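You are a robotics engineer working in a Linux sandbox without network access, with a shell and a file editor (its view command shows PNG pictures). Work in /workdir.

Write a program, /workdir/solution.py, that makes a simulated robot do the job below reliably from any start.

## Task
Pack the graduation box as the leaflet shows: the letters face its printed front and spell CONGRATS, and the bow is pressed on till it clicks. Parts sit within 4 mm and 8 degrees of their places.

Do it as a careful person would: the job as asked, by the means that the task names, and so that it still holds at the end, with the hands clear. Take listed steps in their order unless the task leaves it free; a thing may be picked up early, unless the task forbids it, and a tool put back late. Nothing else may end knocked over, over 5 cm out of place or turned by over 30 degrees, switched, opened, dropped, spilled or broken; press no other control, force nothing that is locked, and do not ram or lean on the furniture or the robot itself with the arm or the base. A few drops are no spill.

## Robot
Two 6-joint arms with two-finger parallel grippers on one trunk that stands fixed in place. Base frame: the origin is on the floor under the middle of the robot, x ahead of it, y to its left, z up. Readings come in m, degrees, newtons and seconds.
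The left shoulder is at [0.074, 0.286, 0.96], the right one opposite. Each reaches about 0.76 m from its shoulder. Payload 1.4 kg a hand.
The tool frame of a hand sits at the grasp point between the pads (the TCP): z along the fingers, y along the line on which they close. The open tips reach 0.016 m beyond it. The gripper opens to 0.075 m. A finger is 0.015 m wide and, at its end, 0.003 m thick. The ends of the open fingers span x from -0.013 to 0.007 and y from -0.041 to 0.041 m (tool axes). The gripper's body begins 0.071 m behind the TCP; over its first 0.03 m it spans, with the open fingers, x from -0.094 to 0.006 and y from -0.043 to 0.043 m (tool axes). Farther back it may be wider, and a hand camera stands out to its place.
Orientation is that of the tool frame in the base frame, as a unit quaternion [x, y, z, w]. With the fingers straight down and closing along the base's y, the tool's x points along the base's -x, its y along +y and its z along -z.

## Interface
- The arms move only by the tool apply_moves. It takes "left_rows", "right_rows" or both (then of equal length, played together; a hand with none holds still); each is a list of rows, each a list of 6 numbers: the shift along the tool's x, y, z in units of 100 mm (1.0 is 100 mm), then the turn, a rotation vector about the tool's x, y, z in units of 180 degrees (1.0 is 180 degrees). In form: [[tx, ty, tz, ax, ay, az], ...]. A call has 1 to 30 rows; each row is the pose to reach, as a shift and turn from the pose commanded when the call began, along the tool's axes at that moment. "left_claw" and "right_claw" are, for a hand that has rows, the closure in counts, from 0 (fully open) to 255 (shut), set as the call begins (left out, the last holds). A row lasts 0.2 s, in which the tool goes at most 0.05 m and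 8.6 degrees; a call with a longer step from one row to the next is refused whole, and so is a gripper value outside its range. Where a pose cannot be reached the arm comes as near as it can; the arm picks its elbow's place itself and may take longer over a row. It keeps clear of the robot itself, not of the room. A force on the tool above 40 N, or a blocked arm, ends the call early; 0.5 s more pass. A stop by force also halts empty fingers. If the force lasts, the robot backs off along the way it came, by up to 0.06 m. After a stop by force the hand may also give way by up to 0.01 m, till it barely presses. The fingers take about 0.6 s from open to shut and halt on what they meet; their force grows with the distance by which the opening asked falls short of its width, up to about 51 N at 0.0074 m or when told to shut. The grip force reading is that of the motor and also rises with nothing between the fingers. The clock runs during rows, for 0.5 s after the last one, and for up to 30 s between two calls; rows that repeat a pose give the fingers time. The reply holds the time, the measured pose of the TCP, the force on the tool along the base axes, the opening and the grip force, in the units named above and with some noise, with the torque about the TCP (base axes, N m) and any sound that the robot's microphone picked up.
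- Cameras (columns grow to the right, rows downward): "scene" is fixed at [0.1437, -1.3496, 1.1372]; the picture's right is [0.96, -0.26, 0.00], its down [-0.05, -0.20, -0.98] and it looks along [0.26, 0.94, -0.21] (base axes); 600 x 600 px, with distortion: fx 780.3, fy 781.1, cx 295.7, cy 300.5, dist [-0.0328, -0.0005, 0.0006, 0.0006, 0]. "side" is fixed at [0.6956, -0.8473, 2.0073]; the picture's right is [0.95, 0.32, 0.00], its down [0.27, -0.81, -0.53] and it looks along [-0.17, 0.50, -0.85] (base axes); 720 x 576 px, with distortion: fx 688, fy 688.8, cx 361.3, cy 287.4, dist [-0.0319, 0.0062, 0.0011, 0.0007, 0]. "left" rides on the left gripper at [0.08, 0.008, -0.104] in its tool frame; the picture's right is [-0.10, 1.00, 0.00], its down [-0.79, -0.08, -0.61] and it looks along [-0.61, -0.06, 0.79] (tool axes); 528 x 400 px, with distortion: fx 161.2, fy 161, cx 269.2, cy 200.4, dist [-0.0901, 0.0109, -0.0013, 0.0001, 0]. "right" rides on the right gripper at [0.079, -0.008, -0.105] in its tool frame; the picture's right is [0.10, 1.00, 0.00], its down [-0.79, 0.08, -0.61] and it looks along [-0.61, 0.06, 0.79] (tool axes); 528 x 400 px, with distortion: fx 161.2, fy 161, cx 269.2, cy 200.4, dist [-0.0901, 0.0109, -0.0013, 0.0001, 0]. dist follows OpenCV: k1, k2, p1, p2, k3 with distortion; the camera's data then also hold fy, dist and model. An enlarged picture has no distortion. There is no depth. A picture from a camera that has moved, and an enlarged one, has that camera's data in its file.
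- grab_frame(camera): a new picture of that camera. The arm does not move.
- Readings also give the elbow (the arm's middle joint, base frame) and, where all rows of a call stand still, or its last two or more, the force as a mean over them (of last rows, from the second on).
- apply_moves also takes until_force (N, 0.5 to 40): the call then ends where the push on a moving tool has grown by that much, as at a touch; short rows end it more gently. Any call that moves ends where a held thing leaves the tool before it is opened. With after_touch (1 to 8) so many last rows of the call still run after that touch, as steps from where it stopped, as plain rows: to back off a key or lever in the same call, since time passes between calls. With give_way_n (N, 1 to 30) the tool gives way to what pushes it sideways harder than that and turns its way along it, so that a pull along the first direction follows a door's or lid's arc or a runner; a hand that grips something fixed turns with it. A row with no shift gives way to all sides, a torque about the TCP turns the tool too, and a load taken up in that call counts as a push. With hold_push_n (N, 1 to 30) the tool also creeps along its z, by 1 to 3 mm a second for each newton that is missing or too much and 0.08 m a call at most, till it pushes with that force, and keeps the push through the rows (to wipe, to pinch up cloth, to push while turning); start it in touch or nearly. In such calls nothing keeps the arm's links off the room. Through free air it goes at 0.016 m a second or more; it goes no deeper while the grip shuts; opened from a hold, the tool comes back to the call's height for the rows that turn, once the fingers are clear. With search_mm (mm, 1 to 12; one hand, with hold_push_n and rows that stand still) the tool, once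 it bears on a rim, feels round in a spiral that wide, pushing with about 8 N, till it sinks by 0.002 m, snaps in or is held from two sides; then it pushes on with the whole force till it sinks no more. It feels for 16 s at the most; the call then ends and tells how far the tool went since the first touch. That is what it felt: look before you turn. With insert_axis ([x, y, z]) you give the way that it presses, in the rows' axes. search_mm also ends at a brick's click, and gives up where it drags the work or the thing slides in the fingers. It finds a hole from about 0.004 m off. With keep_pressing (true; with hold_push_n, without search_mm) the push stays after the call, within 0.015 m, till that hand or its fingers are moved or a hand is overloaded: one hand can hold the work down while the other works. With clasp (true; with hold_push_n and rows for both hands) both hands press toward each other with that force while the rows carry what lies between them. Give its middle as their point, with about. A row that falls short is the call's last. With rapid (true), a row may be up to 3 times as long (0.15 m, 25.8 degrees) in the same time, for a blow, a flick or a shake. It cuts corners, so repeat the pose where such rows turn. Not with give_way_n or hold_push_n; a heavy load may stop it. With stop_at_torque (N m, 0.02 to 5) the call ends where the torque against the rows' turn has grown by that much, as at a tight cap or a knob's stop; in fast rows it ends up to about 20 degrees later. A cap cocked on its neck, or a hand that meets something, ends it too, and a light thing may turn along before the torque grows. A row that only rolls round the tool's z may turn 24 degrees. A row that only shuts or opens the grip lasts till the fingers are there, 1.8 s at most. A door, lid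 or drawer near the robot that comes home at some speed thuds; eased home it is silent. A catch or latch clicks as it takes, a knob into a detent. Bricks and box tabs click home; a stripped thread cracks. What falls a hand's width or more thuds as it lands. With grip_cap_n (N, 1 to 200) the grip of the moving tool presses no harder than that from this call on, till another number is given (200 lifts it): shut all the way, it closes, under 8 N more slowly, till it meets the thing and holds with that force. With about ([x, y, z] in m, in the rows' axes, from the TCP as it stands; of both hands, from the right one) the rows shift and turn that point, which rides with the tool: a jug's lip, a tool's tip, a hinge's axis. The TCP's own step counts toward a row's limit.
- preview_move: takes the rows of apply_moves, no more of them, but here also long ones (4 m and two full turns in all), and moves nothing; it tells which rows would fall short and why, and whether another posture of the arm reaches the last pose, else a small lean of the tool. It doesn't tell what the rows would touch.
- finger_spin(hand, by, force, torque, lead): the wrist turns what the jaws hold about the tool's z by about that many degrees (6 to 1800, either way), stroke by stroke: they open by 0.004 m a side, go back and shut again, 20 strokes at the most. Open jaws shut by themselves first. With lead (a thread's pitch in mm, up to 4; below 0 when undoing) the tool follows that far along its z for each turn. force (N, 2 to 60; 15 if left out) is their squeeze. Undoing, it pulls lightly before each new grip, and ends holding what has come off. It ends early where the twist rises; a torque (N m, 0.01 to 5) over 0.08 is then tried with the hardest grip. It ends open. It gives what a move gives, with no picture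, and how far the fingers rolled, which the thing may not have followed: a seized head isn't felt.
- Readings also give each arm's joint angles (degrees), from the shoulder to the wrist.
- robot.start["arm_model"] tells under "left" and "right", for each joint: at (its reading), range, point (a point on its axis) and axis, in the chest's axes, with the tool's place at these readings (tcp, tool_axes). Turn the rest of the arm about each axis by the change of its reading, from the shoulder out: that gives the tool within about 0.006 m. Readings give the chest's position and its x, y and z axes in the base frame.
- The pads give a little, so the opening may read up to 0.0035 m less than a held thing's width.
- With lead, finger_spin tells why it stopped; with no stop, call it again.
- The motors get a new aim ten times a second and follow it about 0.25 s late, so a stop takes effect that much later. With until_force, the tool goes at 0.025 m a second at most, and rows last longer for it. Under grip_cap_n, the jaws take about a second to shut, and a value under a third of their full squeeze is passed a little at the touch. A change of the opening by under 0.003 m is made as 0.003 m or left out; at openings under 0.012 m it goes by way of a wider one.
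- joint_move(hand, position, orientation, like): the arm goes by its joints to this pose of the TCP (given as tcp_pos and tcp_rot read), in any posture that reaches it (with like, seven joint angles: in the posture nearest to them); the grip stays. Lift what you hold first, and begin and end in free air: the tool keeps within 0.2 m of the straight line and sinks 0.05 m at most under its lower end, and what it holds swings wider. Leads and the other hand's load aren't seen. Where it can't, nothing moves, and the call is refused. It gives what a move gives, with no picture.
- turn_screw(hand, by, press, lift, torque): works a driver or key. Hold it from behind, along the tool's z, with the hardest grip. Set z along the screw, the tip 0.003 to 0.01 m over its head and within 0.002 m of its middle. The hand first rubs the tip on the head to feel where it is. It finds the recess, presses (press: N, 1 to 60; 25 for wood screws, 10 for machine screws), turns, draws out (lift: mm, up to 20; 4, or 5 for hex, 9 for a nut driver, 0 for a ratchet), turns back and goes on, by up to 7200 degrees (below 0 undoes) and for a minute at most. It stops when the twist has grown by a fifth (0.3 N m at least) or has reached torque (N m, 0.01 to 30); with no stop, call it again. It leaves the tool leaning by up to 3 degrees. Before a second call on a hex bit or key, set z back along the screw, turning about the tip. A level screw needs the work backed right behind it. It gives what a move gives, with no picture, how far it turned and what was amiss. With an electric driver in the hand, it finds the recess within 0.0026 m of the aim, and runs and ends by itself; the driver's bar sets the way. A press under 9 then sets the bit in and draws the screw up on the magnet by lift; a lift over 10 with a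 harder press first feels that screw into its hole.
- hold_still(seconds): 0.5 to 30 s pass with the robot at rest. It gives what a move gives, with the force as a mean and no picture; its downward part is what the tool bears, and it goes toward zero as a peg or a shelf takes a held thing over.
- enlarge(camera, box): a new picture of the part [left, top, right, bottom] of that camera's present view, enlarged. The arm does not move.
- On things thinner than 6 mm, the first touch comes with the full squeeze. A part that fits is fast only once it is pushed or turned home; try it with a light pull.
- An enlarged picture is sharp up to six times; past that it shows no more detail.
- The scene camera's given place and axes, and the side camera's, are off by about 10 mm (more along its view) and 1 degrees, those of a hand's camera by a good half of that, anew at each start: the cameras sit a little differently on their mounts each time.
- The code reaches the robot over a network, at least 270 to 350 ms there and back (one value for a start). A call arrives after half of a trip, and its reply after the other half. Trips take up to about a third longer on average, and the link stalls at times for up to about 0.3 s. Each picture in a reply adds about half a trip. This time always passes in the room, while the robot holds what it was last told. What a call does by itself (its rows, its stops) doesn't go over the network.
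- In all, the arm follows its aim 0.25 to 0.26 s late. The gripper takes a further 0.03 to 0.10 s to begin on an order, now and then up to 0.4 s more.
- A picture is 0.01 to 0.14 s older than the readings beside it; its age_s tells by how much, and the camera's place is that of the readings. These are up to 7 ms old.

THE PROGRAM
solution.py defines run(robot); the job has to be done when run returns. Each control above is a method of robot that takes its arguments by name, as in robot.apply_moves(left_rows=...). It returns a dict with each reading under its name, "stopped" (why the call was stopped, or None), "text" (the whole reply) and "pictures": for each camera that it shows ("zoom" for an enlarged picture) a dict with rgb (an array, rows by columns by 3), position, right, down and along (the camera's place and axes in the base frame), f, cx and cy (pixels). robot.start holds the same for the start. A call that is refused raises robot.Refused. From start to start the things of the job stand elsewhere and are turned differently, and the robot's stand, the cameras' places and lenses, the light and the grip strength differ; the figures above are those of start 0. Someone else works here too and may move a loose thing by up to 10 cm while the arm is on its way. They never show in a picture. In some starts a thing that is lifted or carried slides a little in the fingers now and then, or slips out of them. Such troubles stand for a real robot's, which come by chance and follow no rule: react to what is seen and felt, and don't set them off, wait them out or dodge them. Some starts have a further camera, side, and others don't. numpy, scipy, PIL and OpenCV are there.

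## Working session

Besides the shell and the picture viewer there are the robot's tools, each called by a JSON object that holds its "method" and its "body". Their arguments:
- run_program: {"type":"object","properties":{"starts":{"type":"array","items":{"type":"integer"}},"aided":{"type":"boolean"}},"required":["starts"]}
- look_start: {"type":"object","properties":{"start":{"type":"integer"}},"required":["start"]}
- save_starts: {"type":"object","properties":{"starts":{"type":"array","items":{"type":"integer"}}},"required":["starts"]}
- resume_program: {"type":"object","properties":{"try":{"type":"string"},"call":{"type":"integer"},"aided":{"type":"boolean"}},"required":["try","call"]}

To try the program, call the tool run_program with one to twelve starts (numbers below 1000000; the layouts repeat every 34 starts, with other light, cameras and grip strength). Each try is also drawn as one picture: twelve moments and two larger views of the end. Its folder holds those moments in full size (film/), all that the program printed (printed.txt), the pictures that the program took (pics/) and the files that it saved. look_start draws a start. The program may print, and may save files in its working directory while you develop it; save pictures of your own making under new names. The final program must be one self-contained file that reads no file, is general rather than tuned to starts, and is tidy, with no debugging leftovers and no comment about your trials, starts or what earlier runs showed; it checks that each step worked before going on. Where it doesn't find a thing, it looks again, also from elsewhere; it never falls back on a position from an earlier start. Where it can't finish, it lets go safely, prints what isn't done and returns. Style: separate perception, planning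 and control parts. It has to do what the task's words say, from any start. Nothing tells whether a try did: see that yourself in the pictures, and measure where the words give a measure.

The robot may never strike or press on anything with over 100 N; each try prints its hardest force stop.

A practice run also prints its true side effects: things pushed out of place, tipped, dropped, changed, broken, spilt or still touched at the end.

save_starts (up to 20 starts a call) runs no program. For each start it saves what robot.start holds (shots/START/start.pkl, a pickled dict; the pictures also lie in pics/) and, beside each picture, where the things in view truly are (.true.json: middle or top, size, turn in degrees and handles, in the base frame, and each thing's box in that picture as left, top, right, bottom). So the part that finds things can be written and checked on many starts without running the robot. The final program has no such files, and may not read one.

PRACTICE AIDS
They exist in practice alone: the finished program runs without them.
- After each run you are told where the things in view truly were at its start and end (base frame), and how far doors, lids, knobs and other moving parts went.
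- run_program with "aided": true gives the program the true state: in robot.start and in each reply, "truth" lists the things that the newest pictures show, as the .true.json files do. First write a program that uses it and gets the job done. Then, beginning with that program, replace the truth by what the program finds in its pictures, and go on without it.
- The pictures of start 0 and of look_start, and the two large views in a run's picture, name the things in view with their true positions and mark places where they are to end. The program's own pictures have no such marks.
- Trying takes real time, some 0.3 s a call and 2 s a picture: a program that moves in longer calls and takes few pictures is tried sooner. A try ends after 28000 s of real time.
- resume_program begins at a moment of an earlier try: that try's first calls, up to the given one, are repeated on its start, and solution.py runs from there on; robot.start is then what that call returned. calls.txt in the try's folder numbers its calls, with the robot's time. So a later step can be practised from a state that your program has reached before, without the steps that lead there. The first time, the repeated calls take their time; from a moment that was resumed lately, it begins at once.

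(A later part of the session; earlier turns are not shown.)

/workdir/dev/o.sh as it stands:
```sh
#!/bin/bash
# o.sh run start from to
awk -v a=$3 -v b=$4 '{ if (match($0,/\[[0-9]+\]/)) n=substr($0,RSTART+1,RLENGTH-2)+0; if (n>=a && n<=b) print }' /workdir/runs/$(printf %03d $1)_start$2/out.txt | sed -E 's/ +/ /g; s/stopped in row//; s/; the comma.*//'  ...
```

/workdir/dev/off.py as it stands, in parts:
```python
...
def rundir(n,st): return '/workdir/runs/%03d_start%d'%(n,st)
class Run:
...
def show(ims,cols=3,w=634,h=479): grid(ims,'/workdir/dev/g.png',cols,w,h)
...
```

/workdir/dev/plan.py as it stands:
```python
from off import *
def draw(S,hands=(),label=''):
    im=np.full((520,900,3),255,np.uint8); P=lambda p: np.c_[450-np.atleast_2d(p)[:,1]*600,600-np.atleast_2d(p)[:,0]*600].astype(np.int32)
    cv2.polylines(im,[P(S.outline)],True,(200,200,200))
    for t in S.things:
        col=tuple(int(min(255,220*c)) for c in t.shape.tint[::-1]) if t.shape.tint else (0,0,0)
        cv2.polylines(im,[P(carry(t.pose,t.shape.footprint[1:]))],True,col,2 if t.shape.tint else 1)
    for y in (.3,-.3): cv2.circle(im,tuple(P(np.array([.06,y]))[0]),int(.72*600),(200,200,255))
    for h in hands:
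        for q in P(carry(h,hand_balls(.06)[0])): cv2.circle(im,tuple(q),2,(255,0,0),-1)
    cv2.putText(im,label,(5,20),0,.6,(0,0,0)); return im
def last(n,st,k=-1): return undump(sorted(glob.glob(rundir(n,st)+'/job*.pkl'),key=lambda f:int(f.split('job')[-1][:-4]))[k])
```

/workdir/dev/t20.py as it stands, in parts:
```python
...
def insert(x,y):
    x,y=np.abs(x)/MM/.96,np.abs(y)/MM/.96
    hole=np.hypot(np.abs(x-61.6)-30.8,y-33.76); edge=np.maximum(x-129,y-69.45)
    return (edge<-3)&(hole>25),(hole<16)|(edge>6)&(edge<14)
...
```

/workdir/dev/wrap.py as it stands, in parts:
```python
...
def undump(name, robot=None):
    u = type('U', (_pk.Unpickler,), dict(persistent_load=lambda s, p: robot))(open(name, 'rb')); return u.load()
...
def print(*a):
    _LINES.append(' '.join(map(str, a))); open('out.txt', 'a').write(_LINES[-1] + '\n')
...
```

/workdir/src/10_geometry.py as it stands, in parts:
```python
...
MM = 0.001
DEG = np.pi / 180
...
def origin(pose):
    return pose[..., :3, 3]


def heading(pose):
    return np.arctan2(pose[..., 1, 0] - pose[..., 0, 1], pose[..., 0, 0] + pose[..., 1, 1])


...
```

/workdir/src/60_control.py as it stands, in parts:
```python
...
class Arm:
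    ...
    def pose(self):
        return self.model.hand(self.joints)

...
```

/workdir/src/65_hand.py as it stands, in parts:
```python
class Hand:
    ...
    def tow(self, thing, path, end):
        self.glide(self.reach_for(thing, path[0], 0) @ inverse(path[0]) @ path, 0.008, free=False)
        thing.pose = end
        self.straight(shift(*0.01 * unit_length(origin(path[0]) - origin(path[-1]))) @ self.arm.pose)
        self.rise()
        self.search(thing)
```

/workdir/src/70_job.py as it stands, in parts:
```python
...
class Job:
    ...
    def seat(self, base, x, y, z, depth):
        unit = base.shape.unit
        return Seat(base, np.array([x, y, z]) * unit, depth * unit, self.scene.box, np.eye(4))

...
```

View /workdir/dev/g.png

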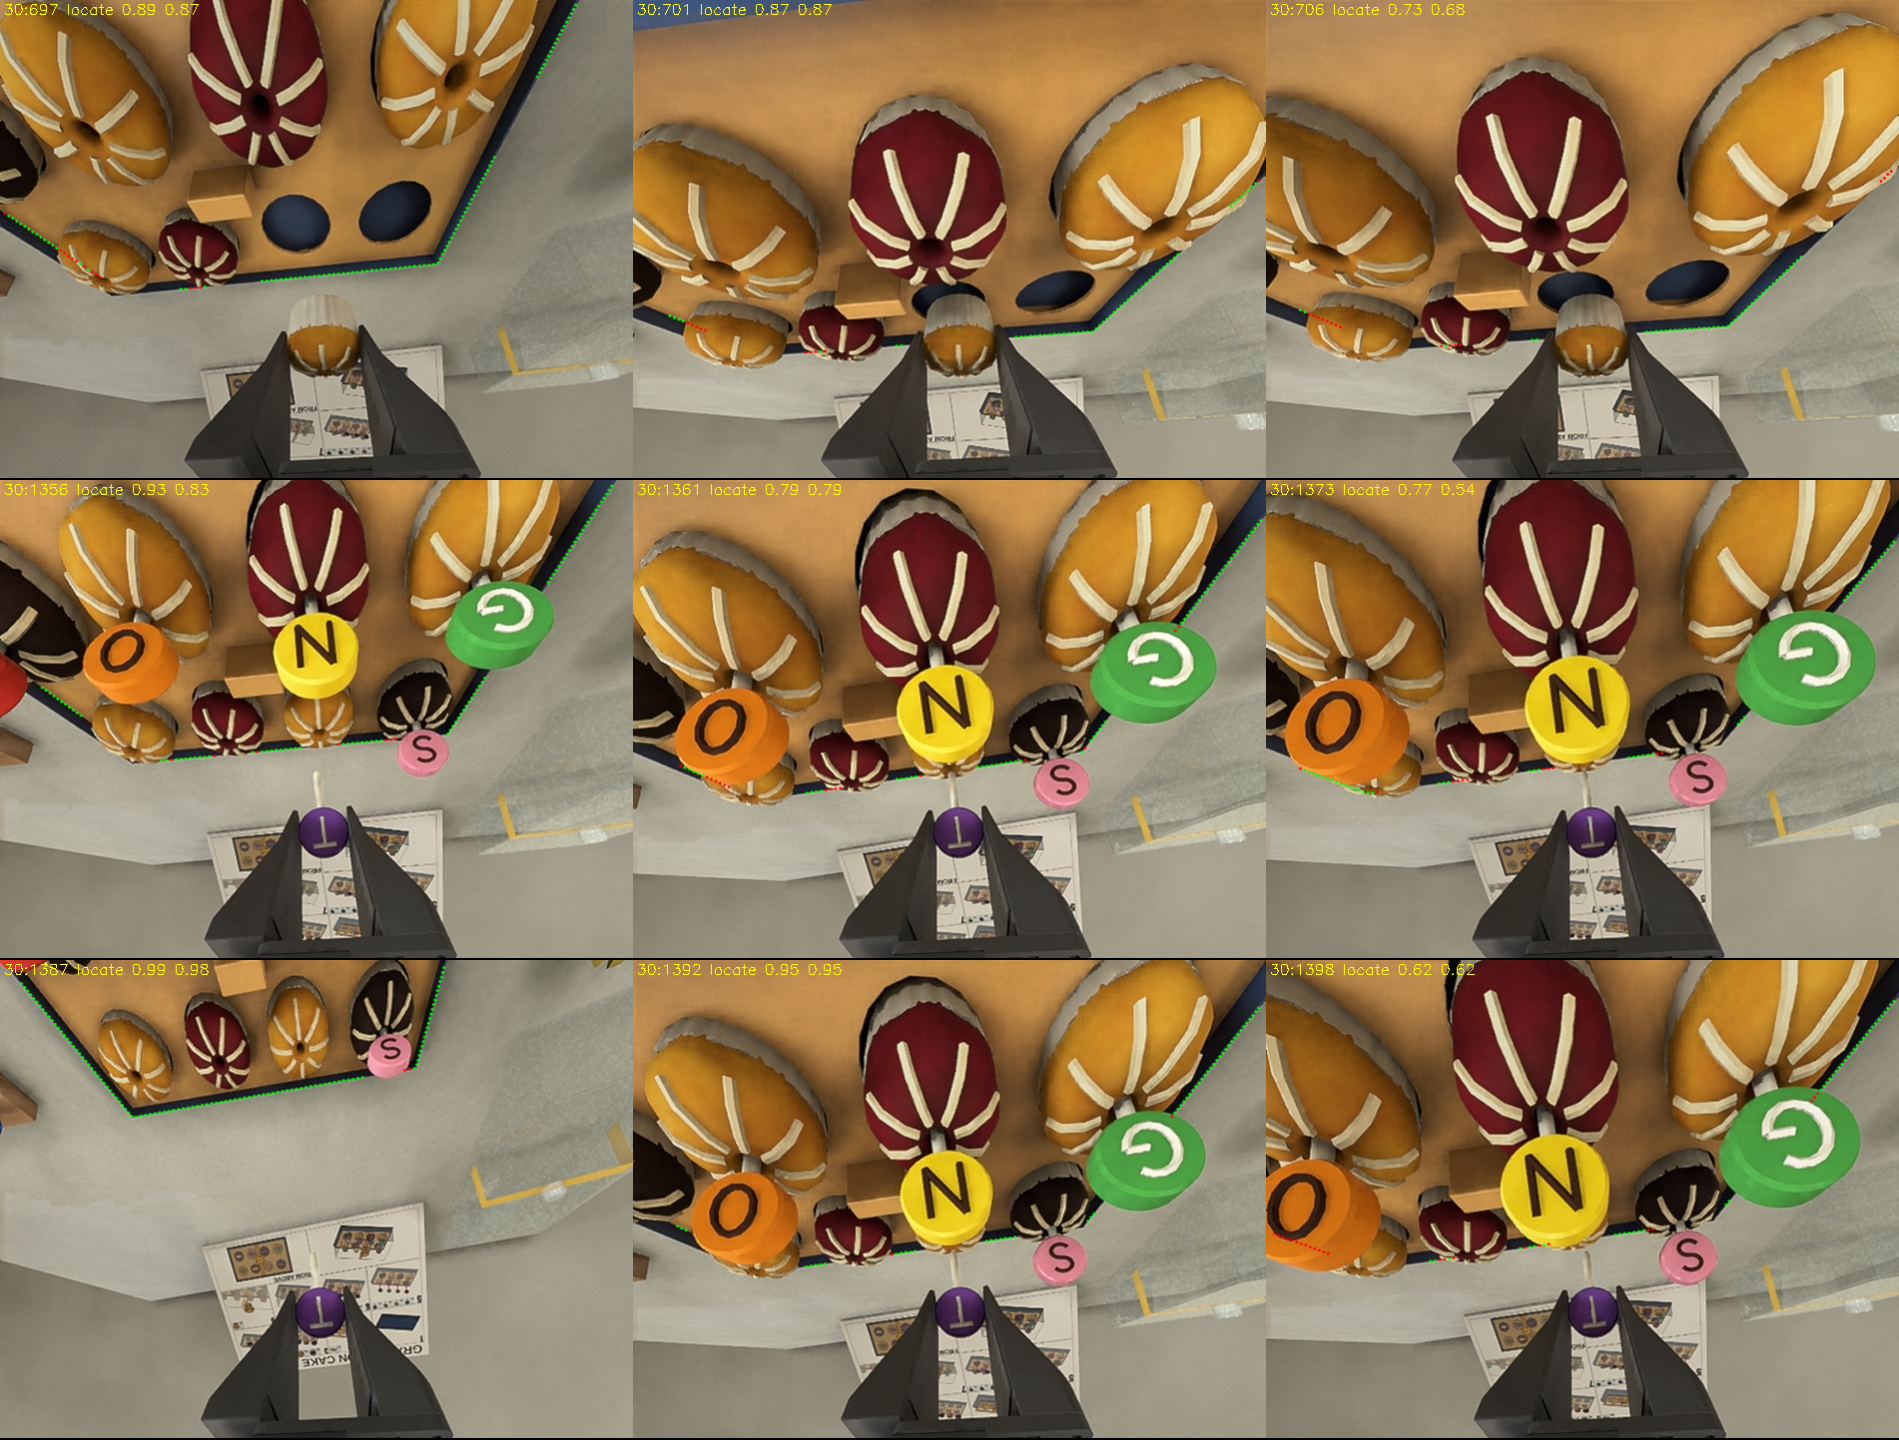

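```bash
cd /workdir; sed -n 1,260p src/30_vision.py
```

```text
# ======================================================================================
# Perception: pictures, edges and the fitting of known shapes
# ======================================================================================

def sample(image, pixels):
    """Interpolated values at an array of pixel positions."""
    flat = np.asarray(pixels, np.float32).reshape(-1, 2)
    grid = np.resize(flat, (len(flat) // 256 + 1, 256, 2)) if len(flat) else np.zeros((1, 1, 2), np.float32)
    values = cv2.remap(image, grid, None, cv2.INTER_LINEAR, borderMode=cv2.BORDER_REPLICATE)
    return values.reshape((-1,) + image.shape[2:])[:len(flat)].reshape(pixels.shape[:-1] + image.shape[2:])


def likeness(rgb, wanted):
    """Falls as the mix of red, green and blue departs from the wanted one, whatever the brightness."""
    mix, wanted = ((colour + 0.01) / (colour + 0.01).sum(-1, keepdims=True) for colour in (rgb, np.array(wanted)))
    miss, purer = (mix - wanted) / length(wanted - 1 / 3), unit_length(wanted - 1 / 3)
    # Shade makes a colour purer, and sheen makes it somewhat paler.
    excess = miss @ purer
    allowed = excess * np.clip(0.92 + excess, 0, 0.5)
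    return -np.log(1 + length(miss - allowed[..., None] * purer) / 0.22)


def hull(pixels):
    """Indices of the convex outline, in the order that has the outside on the right."""
    return cv2.convexHull(np.asarray(pixels * 16, np.float32), clockwise=False, returnPoints=False).ravel()


def right_of(directions):
    return directions[..., ::-1] * [1, -1] / (length(directions)[..., None] + 1e-12)


def depth_in(polygon, points):
    """How far inside a convex polygon the points lie."""
    normals = right_of(np.roll(polygon, -1, 0) - polygon)
    return np.min(np.sum(polygon * normals, 1) - points @ normals.T, -1)


class View:
    """An undistorted picture of a hand camera, with colours relative to the table's white."""

    def __init__(self, picture, white, joints, lag, gap, model):
        self.rgb = cv2.GaussianBlur(np.minimum(picture["rgb"] / white, 255 / white.max()).astype(np.float32), (0, 0), 0.7)
        self.focal, self.centre = picture["f"], np.array([picture["cx"], picture["cy"]])
        self.size = np.array(self.rgb.shape[1::-1])
        self.joints, self.lag, self.gap, self.model = joints, lag, gap, model
        self.colours = {}
        self.locate()

    def locate(self):
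        """Takes the camera's place from the arm's model as it now stands."""
        self.pose = self.model.camera(self.joints + self.model.play(self.lag))
        self.hand = self.pose @ inverse(self.model.camera_in_hand)

    def project(self, points):
        local = (points - origin(self.pose)) @ self.pose[:3, :3]
        depth = np.maximum(local[..., 2], 0.005)
        return self.focal * local[..., :2] / depth[..., None] + self.centre, depth

    def colour(self, name):
        """For each pixel, how well it matches a named colour or a given (r, g, b)."""
        if name not in self.colours:
            self.colours[name] = (COLOURS[name](self.rgb) if name in COLOURS else likeness(self.rgb, name)).astype(np.float32)
        return self.colours[name]

    def contains(self, pixels):
        return np.all((pixels > 3) & (pixels < self.size - 4), -1)

    def mask(self, solids, grow):
        mask = np.zeros(self.rgb.shape[:2], np.uint8)
        for solid in solids:
            pixels = np.clip(self.project(solid)[0], -4000, 4000)
            cv2.fillConvexPoly(mask, np.round(pixels[hull(pixels)]).astype(np.int32), 1)
        return cv2.dilate(mask, np.ones((2 * grow + 1,) * 2, np.uint8))

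    def shows(self, pixels):
        """Whether the pixels are in the picture and not taken up by the hand."""
        if "hand" not in self.colours:
            body = lattice([-0.1, 0.006], [-0.06, 0.06], [-0.042, -0.07])
            solids = [carry(self.hand, solid) for solid in finger_solids(self.gap) + [body]]
            self.colours["hand"] = self.mask(solids, 2 + int(self.focal / 150)).astype(np.float32)
        return self.contains(pixels) & (sample(self.colours["hand"], pixels) < 0.5)


def silhouette(view, pose, solids, covers=(), spacing=4):
    """Points on the joint outline of convex solids, and the outward normals in the picture."""
    outlines = []
    for solid in list(solids) + list(covers):
        solid = part_above(solid, carry(inverse(view.pose) @ pose, solid)[:, 2] - 0.006)
        if len(solid) > 2:
            pixels, depth = view.project(carry(pose, solid))
            order = hull(pixels)
            outlines.append((solid[order], pixels[order], depth[order]))
    points, normals = [np.zeros((0, 3))], [np.zeros((0, 2))]
    for index, (corners, pixels, depth) in enumerate(outlines[:len(solids)]):
        sides = np.roll(pixels, -1, 0) - pixels
        ends = np.r_[0, np.cumsum(length(sides))]
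        along = np.arange(spacing / 2, min(ends[-1], 20000), spacing)
        a = np.searchsorted(ends, along) - 1
        b = (a + 1) % len(corners)
        share = (along - ends[a]) / length(sides)[a]
        spots = pixels[a] + share[:, None] * sides[a]
        keep = view.contains(spots)
        for other, outline in enumerate(outlines):
            if other != index:
                keep &= depth_in(outline[1], spots) < (0.0 if other > index else -0.05)
        share = share * depth[a] / (share * depth[a] + (1 - share) * depth[b])
        points.append((corners[a] + share[:, None] * (corners[b] - corners[a]))[keep])
        normals.append(right_of(sides[a])[keep])
    return np.concatenate(points), np.concatenate(normals)


def picture_normals(view, pose, points, tangents, outward):
    """Normals in the picture of curves in space, on the side to which the outward vectors point."""
    pixels = view.project(carry(pose, points))[0]
    normals = right_of(view.project(carry(pose, points + 0.1 * MM * tangents))[0] - pixels)
    side = np.sum((view.project(carry(pose, points + 0.1 * MM * outward))[0] - pixels) * normals, 1)
    return normals * np.where(side < 0, -1, 1)[:, None]


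def find_edges(view, colour, pixels, normals, reach):
    """Along each normal, the place within reach (pixels) where the colour ends, and if there is one."""
    steps = np.arange(-np.ceil(reach) - 3, np.ceil(reach) + 4)
    profile = sample(view.colour(colour), pixels[:, None] + steps[:, None] * normals[:, None])
    fall = (profile[:, :-6] + profile[:, 1:-5] + profile[:, 2:-4]
            - profile[:, 4:-2] - profile[:, 5:-1] - profile[:, 6:]) / 3
    fall = np.minimum(length(fall), 0.5 + 0.1 * length(fall)) if fall.ndim == 3 else fall
    best = np.argmax(fall - 0.25 * (steps[3:-3] / reach) ** 2, 1)
    offset = steps[3:-3][best]
    steps = np.arange(-3.5, 3.6, 0.5)
    colours = sample(view.rgb, pixels[:, None] + (offset[:, None] + steps)[..., None] * normals[:, None])
    contrast = colours[:, :3].mean(1) - colours[:, -3:].mean(1)
    slope = np.maximum(-np.diff(np.einsum("ntc,nc->nt", colours, contrast), axis=1), 0)
    slope = np.maximum(slope - 0.4 * slope.max(1, keepdims=True), 0) + 1e-12
    offset = offset + slope @ (steps[:-1] + 0.25) / slope.sum(1)
    return pixels + offset[:, None] * normals, fall[np.arange(len(best)), best] > 0.35


@dataclass
class Fit:
    """A pose, the share of the contour's points that lie on edges, and that share for its ends or its sides alone."""

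    pose: np.ndarray
    information: np.ndarray
    support: float
    weakest: float
    points: int

    @property
    def trust(self):
        """A long thing that has been shifted lengthways still fits well at its sides."""
        return min(self.support, self.weakest + 0.2)

    @property
    def evidence(self):
        """For comparing attitudes, which show more or less of the contour."""
        return (self.support - 0.35) * self.points


def visible_contour(view, shape, pose, blockers):
    for points, normals, colour in shape.contour(view, pose):
        world = carry(pose, points)
        pixels = view.project(world)[0]
        keep = view.contains(pixels) if shape.is_hand else view.shows(pixels)
        for blocker in blockers:
            keep &= ~blocker.hides(origin(view.pose), world)
        if keep.any():
            yield points[keep], normals[keep], colour


def fit_shape(views, shape, pose, spread, reaches, blockers=(), prior=None):
    """Moves the shape onto the edges of the pictures.

    The spread is how far it may differ from the prior, in its own axes. Each of the reaches is
    one round, in which edges are looked for that far from the shape's contour.
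    """
    prior = pose if prior is None else prior
    stiffness = np.diag(1 / np.square(spread))
    for reach in reaches:
        matches = []
        for view in views:
            for points, normals, colour in visible_contour(view, shape, pose, blockers):
                pixels, depth = view.project(carry(pose, points))
                edges, found = find_edges(view, colour, pixels, normals, max(2.5, reach * view.focal / depth.mean()))
                matches.append((view, points, normals, edges, found))
        for _ in range(3):
            information, pull = np.zeros((6, 6)), stiffness @ unscrew(inverse(pose) @ prior)
            outward, close = np.zeros((0, 3)), np.zeros(0, bool)
            for view, points, normals, edges, found in matches:
                pixels, depth = view.project(carry(pose, points))
                zoom = view.focal / depth
                miss = np.sum((edges - pixels) * normals, 1)
                slope = np.c_[normals, -np.sum(normals * (pixels - view.centre), 1) / view.focal] * zoom[:, None]
                slope = slope @ view.pose[:3, :3].T @ pose[:3, :3]
                noise = 0.35 + zoom * reach / 6
                outward, close = np.r_[outward, slope], np.r_[close, found & (np.abs(miss) < 2 * noise)]
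                slope = np.c_[slope, np.cross(points, slope)]
                weight = found * min(1, 40 / (found.sum() + 1)) / (noise ** 2 + miss ** 2)
                information += slope.T @ (weight[:, None] * slope)
                pull += slope.T @ (weight * miss)
            pose = pose @ screw(np.linalg.solve(information + stiffness, pull))
    ends = np.abs(outward[:, 0]) > np.abs(outward[:, 1])
    weakest = min((close[part].sum() + 2) / (part.sum() + 2) for part in (ends, ~ends))
    return Fit(pose, information, close.sum() / max(len(close), 1), weakest, len(close))


def contrast(views, colour, marked, blank, poses):
    """For each pose, the colour's mean at the marked points less that at the blank ones."""
    means = []
    for points in (marked, blank):
        amount, count = 0.0, 0.2 * len(points)
        for view in views:
            pixels = view.project(carry(poses, points))[0]
            seen = view.shows(pixels)
            amount, count = amount + np.sum(seen * sample(view.colour(colour), pixels), -1), count + seen.sum(-1)
        means.append((amount, count - 0.2 * len(points), count))
    (on, on_count, on_full), (off, off_count, off_full) = means
    trust = np.minimum(on_count / on_full, off_count / off_full)
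    return trust * (on / np.maximum(on_count, 1) - off / np.maximum(off_count, 1))


def climb(score, pose, reach, step, yaw_reach, yaw_step):
    """The pose nearby with the best score, from a coarse grid and a finer one."""
    for spans in ((reach, step, yaw_reach, yaw_step), (step, step / 3, yaw_step, yaw_step / 3)):
        shifts, yaws = (np.arange(-span, span + by / 2, by) for span, by in (spans[:2], spans[2:]))
        x, y, yaw = lattice(shifts, shifts, yaws).T
        poses = pose @ upright(x, y, 0, yaw)
        pose = poses[np.argmax(score(poses))]
    return pose


PLAN_CELL = 3 * MM
PLAN_X, PLAN_Y = np.arange(0.1, 1.0, PLAN_CELL), np.arange(-0.8, 0.8, PLAN_CELL)


def plan_map(views, colour, height):
    """Where the views agree that the colour is at this height; one half where none shows anything."""
    points = lattice(PLAN_X, PLAN_Y, [height])
    layers = []
    for view in views:
        pixels = view.project(points)[0]
        ray = points - origin(view.pose)
        seen = view.shows(pixels) & (length(ray[:, :2]) < -1.9 * ray[:, 2])
        layers.append(np.where(seen, sample(view.colour(colour), pixels), np.nan))
    layers = np.sort(layers, 0)
    lowest = np.take_along_axis(layers, np.isfinite(layers).sum(0, keepdims=True) // 4, 0)
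    return np.nan_to_num(lowest, nan=0.5).astype(np.float32).reshape(len(PLAN_X), len(PLAN_Y))


def pattern_scores(views, shape, table):
    """For each of the shape's yaws and each spot of the plan, how well its pattern shows."""
    plan = plan_map(views, shape.plan_colour, table + shape.plan_height * shape.unit)
    reach = int(1.25 * shape.radius / PLAN_CELL) + 3
    x, y = np.mgrid[-reach:reach + 1, -reach:reach + 1] * PLAN_CELL / shape.unit
    scores = []
    for yaw in shape.plan_yaws:
        inside, outside = shape.pattern(x * np.cos(yaw) + y * np.sin(yaw), y * np.cos(yaw) - x * np.sin(yaw))
        scores.append(cv2.filter2D(plan, -1, (inside / inside.sum() - outside / outside.sum()).astype(np.float32)))
    return np.array(scores)
```

```bash
cd /workdir/dev; grep -n "def pierce" -A16 ../src/10_geometry.py; cat > t158.py <<'E'
from off import *
R=Run(76,int(sys.argv[1])); a,b=map(int,sys.argv[2:4])
for n in R.notes:
    if n['kind'] in('locate','again') and n['name']=='box' and a<=n['calls'][0]<=b:
        v=R.views[n['calls'][0]]; f=n['fit']; C=np.linalg.inv(f.information+np.diag(1/np.square([1,1,1,.4*DEG,.4*DEG,1])))
        print(n['calls'][0],v.side[0],(origin(f.pose)/MM).round(1),'%.1f'%(heading(f.pose)/DEG),'n',f.points,'%.2f'%f.support,'cam h %d'%((v.pose[2,3]-f.pose[2,3])/MM),'sd %.1f'%(np.sqrt(np.linalg.eigvalsh(C[:3,:3])[-1])/MM))
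E
python3 t158.py 30 360 900 | cut -c1-80 | awk 'NR%1==0' | head -70
```

```text
167:def pierce(planes, start, ends, margin=1.5 * MM):
168-    """Whether each line from the start to an end passes through the convex solid with these planes."""
169-    slope = (ends - start) @ planes[:, :3].T + 1e-12
170-    crossing = (margin - planes[:, :3] @ start - planes[:, 3]) / slope
171-    return np.where(slope < 0, crossing, 0).max(1, initial=0) < np.where(slope > 0, crossing, 1).min(1, initial=1)
383 l [528.   50.2 747.3] 86.5 n 202 1.00 cam h 182 sd 0.9
387 l [527.1  50.1 746.5] 86.5 n 218 1.00 cam h 105 sd 1.6
414 l [527.4  52.3 747.6] 86.4 n 261 0.97 cam h 163 sd 0.4
418 l [526.9  52.4 746.8] 86.4 n 227 0.99 cam h 114 sd 0.4
445 l [527.4  52.1 747.1] 86.4 n 207 0.98 cam h 179 sd 0.3
449 l [526.9  52.  746.5] 86.4 n 171 0.98 cam h 128 sd 0.3
476 l [527.3  52.2 746.8] 86.4 n 188 0.98 cam h 151 sd 0.3
480 l [527.2  52.3 746.6] 86.4 n 227 0.99 cam h 115 sd 0.3
514 l [529.1  50.2 747.2] 86.5 n 149 0.98 cam h 125 sd 991.1
518 l [525.3  51.6 746.8] 87.6 n 35 1.00 cam h 47 sd 7.7
523 l [525.3  51.7 747. ] 86.8 n 19 1.00 cam h 42 sd 1000.0
530 l [525.9  52.5 747. ] 86.7 n 78 0.96 cam h 67 sd 862.8
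555 r [527.6  51.8 746.3] 86.5 n 233 1.00 cam h 134 sd 0.3
559 r [527.4  51.7 746.3] 86.5 n 237 1.00 cam h 102 sd 0.3
588 l [528.3  50.7 746.8] 86.4 n 158 0.90 cam h 146 sd 1.0
592 l [527.8  50.3 746.4] 86.4 n 143 0.94 cam h 98 sd 1.8
619 l [543.9  59.4 741.5] 86.6 n 71 0.94 cam h 87 sd 1.5
623 l [542.1  59.5 744.7] 87.9 n 17 0.82 cam h 47 sd 1000.0
628 l [542.7  59.6 745. ] 84.5 n 14 0.86 cam h 41 sd 1000.0
633 l [543.7  62.2 742.9] 85.3 n 31 0.84 cam h 60 sd 4.7
638 l [542.3  62.2 745.2] 90.0 n 15 0.73 cam h 45 sd 1000.0
643 l [541.   62.3 744.4] 87.0 n 18 0.83 cam h 54 sd 1000.0
697 l [535.6  55.9 741. ] 86.5 n 112 0.89 cam h 151 sd 0.6
701 l [539.4  58.7 741.2] 86.3 n 67 0.87 cam h 97 sd 1.0
706 l [539.2  58.3 741.2] 86.6 n 60 0.73 cam h 98 sd 1.3
744 l [535.7  56.1 741.4] 86.4 n 137 0.91 cam h 150 sd 0.6
748 l [539.2  58.3 741.3] 86.6 n 64 0.86 cam h 97 sd 1.1
753 l [539.5  57.8 741.2] 86.8 n 62 0.71 cam h 98 sd 1.3
791 l [535.9  56.3 741.1] 86.4 n 135 0.93 cam h 150 sd 0.6
795 l [538.5  58.  741.1] 86.5 n 65 0.82 cam h 98 sd 1.1
800 l [539.2  58.1 741.2] 86.6 n 63 0.71 cam h 98 sd 1.2
838 l [534.8  55.  741. ] 86.5 n 141 0.84 cam h 192 sd 0.5
842 l [539.4  58.6 741.3] 86.4 n 85 0.67 cam h 96 sd 1.2
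847 l [539.3  58.4 740.7] 86.5 n 63 0.76 cam h 102 sd 1.0
885 l [536.   56.  741.1] 86.5 n 138 0.91 cam h 150 sd 0.6
889 l [538.9  57.9 741.2] 86.7 n 68 0.85 cam h 97 sd 1.1
894 l [527.6  52.7 746.3] 86.7 n 71 0.66 cam h 92 sd 1.4
```

```bash
cd /workdir/dev; ./o.sh 76 27 1062 1100 100; echo; ./o.sh 76 30 222 325 100 | cut -c1-90 | grep -v "locate insert"
```

```text
[1062] locate pick S sup 1.00 n 125 d 1.5 0.5 0.4 | 2.5 -2.7 0.1
[1062] result pick S -1.7 0.2 0.3 yaw 0.6 True
== box left tilt 20 cost 1.1 
[1066] locate box sup 0.97 n 278 d -0.2 0.0 0.4 | 0.0 0.1 0.5
[1068] locate box sup 0.98 n 224 d -1.8 -0.5 0.1 | -0.0 0.1 -0.1
[1070] down box err 0.1 -0.5 1.4 | -0.2 -0.4 -0.1 gap 18.4 grip 0.2 F 1.0 -1.0 0.8 J3 74
[1072] locate box sup 1.00 n 187 d -0.6 0.4 -0.1 | 0.1 0.1 0.0
[1073] gripped box err 1.0 -0.4 1.0 | 0.1 -0.4 -0.6 gap 2.5 grip 17.4 F -1.4 -0.9 0.4 J3 74
[1078] locate box sup 0.94 n 140 d 25.1 1.2 -1.1 | -0.1 0.2 10.6
[1078] LOST box
[1083] again box sup 0.98 n 209 d -2.5 4.3 -0.1 | 0.1 0.2 -2.4
== box left tilt 20 cost 1.1 
[1086] locate box sup 0.97 n 293 d 1.3 0.5 0.2 | -0.0 0.1 0.1
[1088] locate box sup 1.00 n 220 d -2.3 -0.0 -1.3 | 0.0 0.1 -0.0
[1090] down box err 0.2 -0.1 0.6 | 0.0 -0.2 -0.0 gap 18.4 grip 0.1 F 0.4 0.3 0.6 J3 73
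[1092] locate box sup 1.00 n 189 d -0.7 0.2 0.0 | 0.0 0.1 -0.0
[1093] gripped box err 1.2 -0.1 0.4 | 0.0 -0.3 0.1 gap 2.9 grip 10.7 F -1.3 0.5 1.1 J3 73
[1098] locate box sup 0.94 n 143 d 24.7 1.0 -1.2 | -0.0 0.0 10.3
[1098] LOST box

[228] down insert err 0.9 0.3 2.2 | -0.1 -0.2 0.0 gap 0.0 grip 39.6 F 0.1 0.5 0.7 J3 45
[238] again insert sup 1.00 n 271 d 0.9 0.0 0.1 | -0.2 0.2 1.5
[238] result insert -368.7 -242.6 -3.2 yaw 73.8 False
[245] down insert err -0.0 -0.7 0.2 | -0.1 0.1 -0.2 gap 0.0 grip 42.1 F -0.4 -0.6 1.1 J3 4
[255] again insert sup 1.00 n 306 d 3.4 -1.0 0.5 | -0.1 0.1 -1.1
[255] result insert -369.8 -242.1 -2.8 yaw 74.1 False
[262] down insert err -1.7 0.4 -1.3 | 0.1 0.3 -0.3 gap 0.0 grip 40.3 F -0.4 0.4 0.9 J3 55
[272] again insert sup 1.00 n 272 d 1.5 -0.4 0.3 | -0.1 0.1 -0.2
[272] result insert -372.3 -240.4 -3.0 yaw 75.1 False
[279] down insert err -0.5 -1.2 -1.0 | 0.1 -0.2 -0.4 gap 0.0 grip 38.6 F -1.6 -0.2 0.9 J3 
[289] again insert sup 1.00 n 371 d 1.5 0.3 0.1 | 0.0 0.1 -0.2
[289] result insert -420.5 -225.1 -3.2 yaw -89.9 False
[296] down insert err 0.7 -0.3 1.1 | -0.1 -0.2 -0.1 gap 0.0 grip 38.5 F 0.5 -1.6 1.3 J3 75
[306] again insert sup 1.00 n 370 d 2.3 0.6 0.3 | 0.0 0.1 -1.2
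[306] result insert -429.7 -217.4 -3.0 yaw -87.9 False
[313] down insert err 1.6 -1.1 1.9 | -0.3 -0.4 0.1 gap 0.0 grip 44.0 F -3.3 0.8 1.0 J3 58
[323] again insert sup 1.00 n 371 d 0.7 -0.6 0.2 | 0.1 0.1 1.7
[323] result insert -440.5 -207.4 -3.1 yaw -88.0 False
== insert right tilt 44 cost 11.9 
```

```bash
cd /workdir/dev; grep -A14 "== box" ../runs/076_start27/out.txt | grep -A1 gripped | grep -v "^--" | sed -E 's/ +/ /g' | cut -c1-100 | grep box; cat > t159.py <<'E'
from plan import *
ims=[]
for st,f in ((30,88),(30,238),(30,323),(27,88),(27,635),(27,1062)):
    fs=sorted(glob.glob(rundir(76,st)+'/job*.pkl'),key=lambda g:abs(int(g.split('job')[-1][:-4])-f)); j=undump(fs[0]); H=[]
    if f==238:
        side,H,end=j.planner.tow(j.scene.insert,j.seat(j.scene.box,0,0,4,20)); print(len(H),origin(H),origin(end)-origin(j.scene.insert.pose))
    ims.append(draw(j.scene,H,'%d %d'%(st,f)))
show(ims,2,900,520)
E
python3 t159.py
```

```text
[181] gripped box err -1.4 -1.4 -2.4 | -0.0 0.5 -0.2 gap 2.9 grip 12.5 F -3.5 -1.0 -0.4 J3 37
[186] locate box sup 1.00 n 267 d 0.7 0.1 -1.4 | 0.0 0.1 -0.0
[648] gripped box err 1.0 -0.3 0.8 | 0.1 -0.3 -0.3 gap 2.2 grip 28.5 F -1.2 -0.7 1.2 J3 81
[653] locate box sup 0.96 n 221 d 6.6 6.4 -1.3 | -0.0 0.0 3.7
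[692] gripped box err -0.8 0.7 -0.8 | 0.1 0.1 0.1 gap 2.5 grip 24.1 F -1.5 -0.1 0.9 J3 91
[697] locate box sup 1.00 n 196 d 5.0 1.5 -0.5 | -0.1 0.1 2.0
[735] gripped box err 0.2 -1.0 0.5 | 0.0 0.1 -0.6 gap 2.5 grip 17.1 F 0.2 0.4 -0.6 J3 68
[740] locate box sup 0.92 n 228 d 7.7 0.9 -1.5 | 0.0 -0.0 2.9
[1073] gripped box err 1.0 -0.4 1.0 | 0.1 -0.4 -0.6 gap 2.5 grip 17.4 F -1.4 -0.9 0.4 J3 74
[1078] locate box sup 0.94 n 140 d 25.1 1.2 -1.1 | -0.1 0.2 10.6
[1093] gripped box err 1.2 -0.1 0.4 | 0.0 -0.3 0.1 gap 2.9 grip 10.7 F -1.3 0.5 1.1 J3 73
[1098] locate box sup 0.94 n 143 d 24.7 1.0 -1.2 | -0.0 0.0 10.3
[1113] gripped box err 0.7 -0.0 -0.3 | -0.1 -0.0 0.1 gap 2.5 grip 17.5 F -1.2 -0.2 0.9 J3 72
[1118] locate box sup 0.92 n 155 d 21.9 0.3 -1.4 | -0.0 0.1 9.2
[1133] gripped box err 0.3 0.7 -0.4 | 0.3 -0.1 -0.2 gap 2.9 grip 12.4 F -0.7 -0.3 0.6 J3 70
[1138] locate box sup 0.90 n 158 d 21.0 0.7 -1.6 | -0.0 0.1 8.5
[1317] gripped box err 0.5 0.7 0.8 | 0.2 -0.1 0.1 gap 2.5 grip 17.2 F 0.8 0.5 0.1 J3 68
[1322] locate box sup 0.93 n 149 d 18.6 -0.7 -1.6 | -0.0 0.1 7.7
[1361] gripped box err 0.9 -0.7 0.1 | 0.1 -0.0 -0.3 gap 2.5 grip 23.0 F 0.8 -0.2 0.5 J3 68
[1366] locate box sup 0.98 n 204 d 7.4 -1.3 -1.3 | 0.1 0.0 2.8
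[1426] gripped box err 0.9 0.1 0.8 | 0.4 -0.4 0.0 gap 2.5 grip 18.2 F -1.5 -0.1 0.4 J3 59
[1431] locate box sup 0.98 n 207 d 6.1 -1.1 -1.6 | -0.0 0.0 2.3
2 [[ 0.647 -0.33   0.767]
 [ 0.637 -0.347  0.767]] [-0.005 -0.003  0.   ]
```

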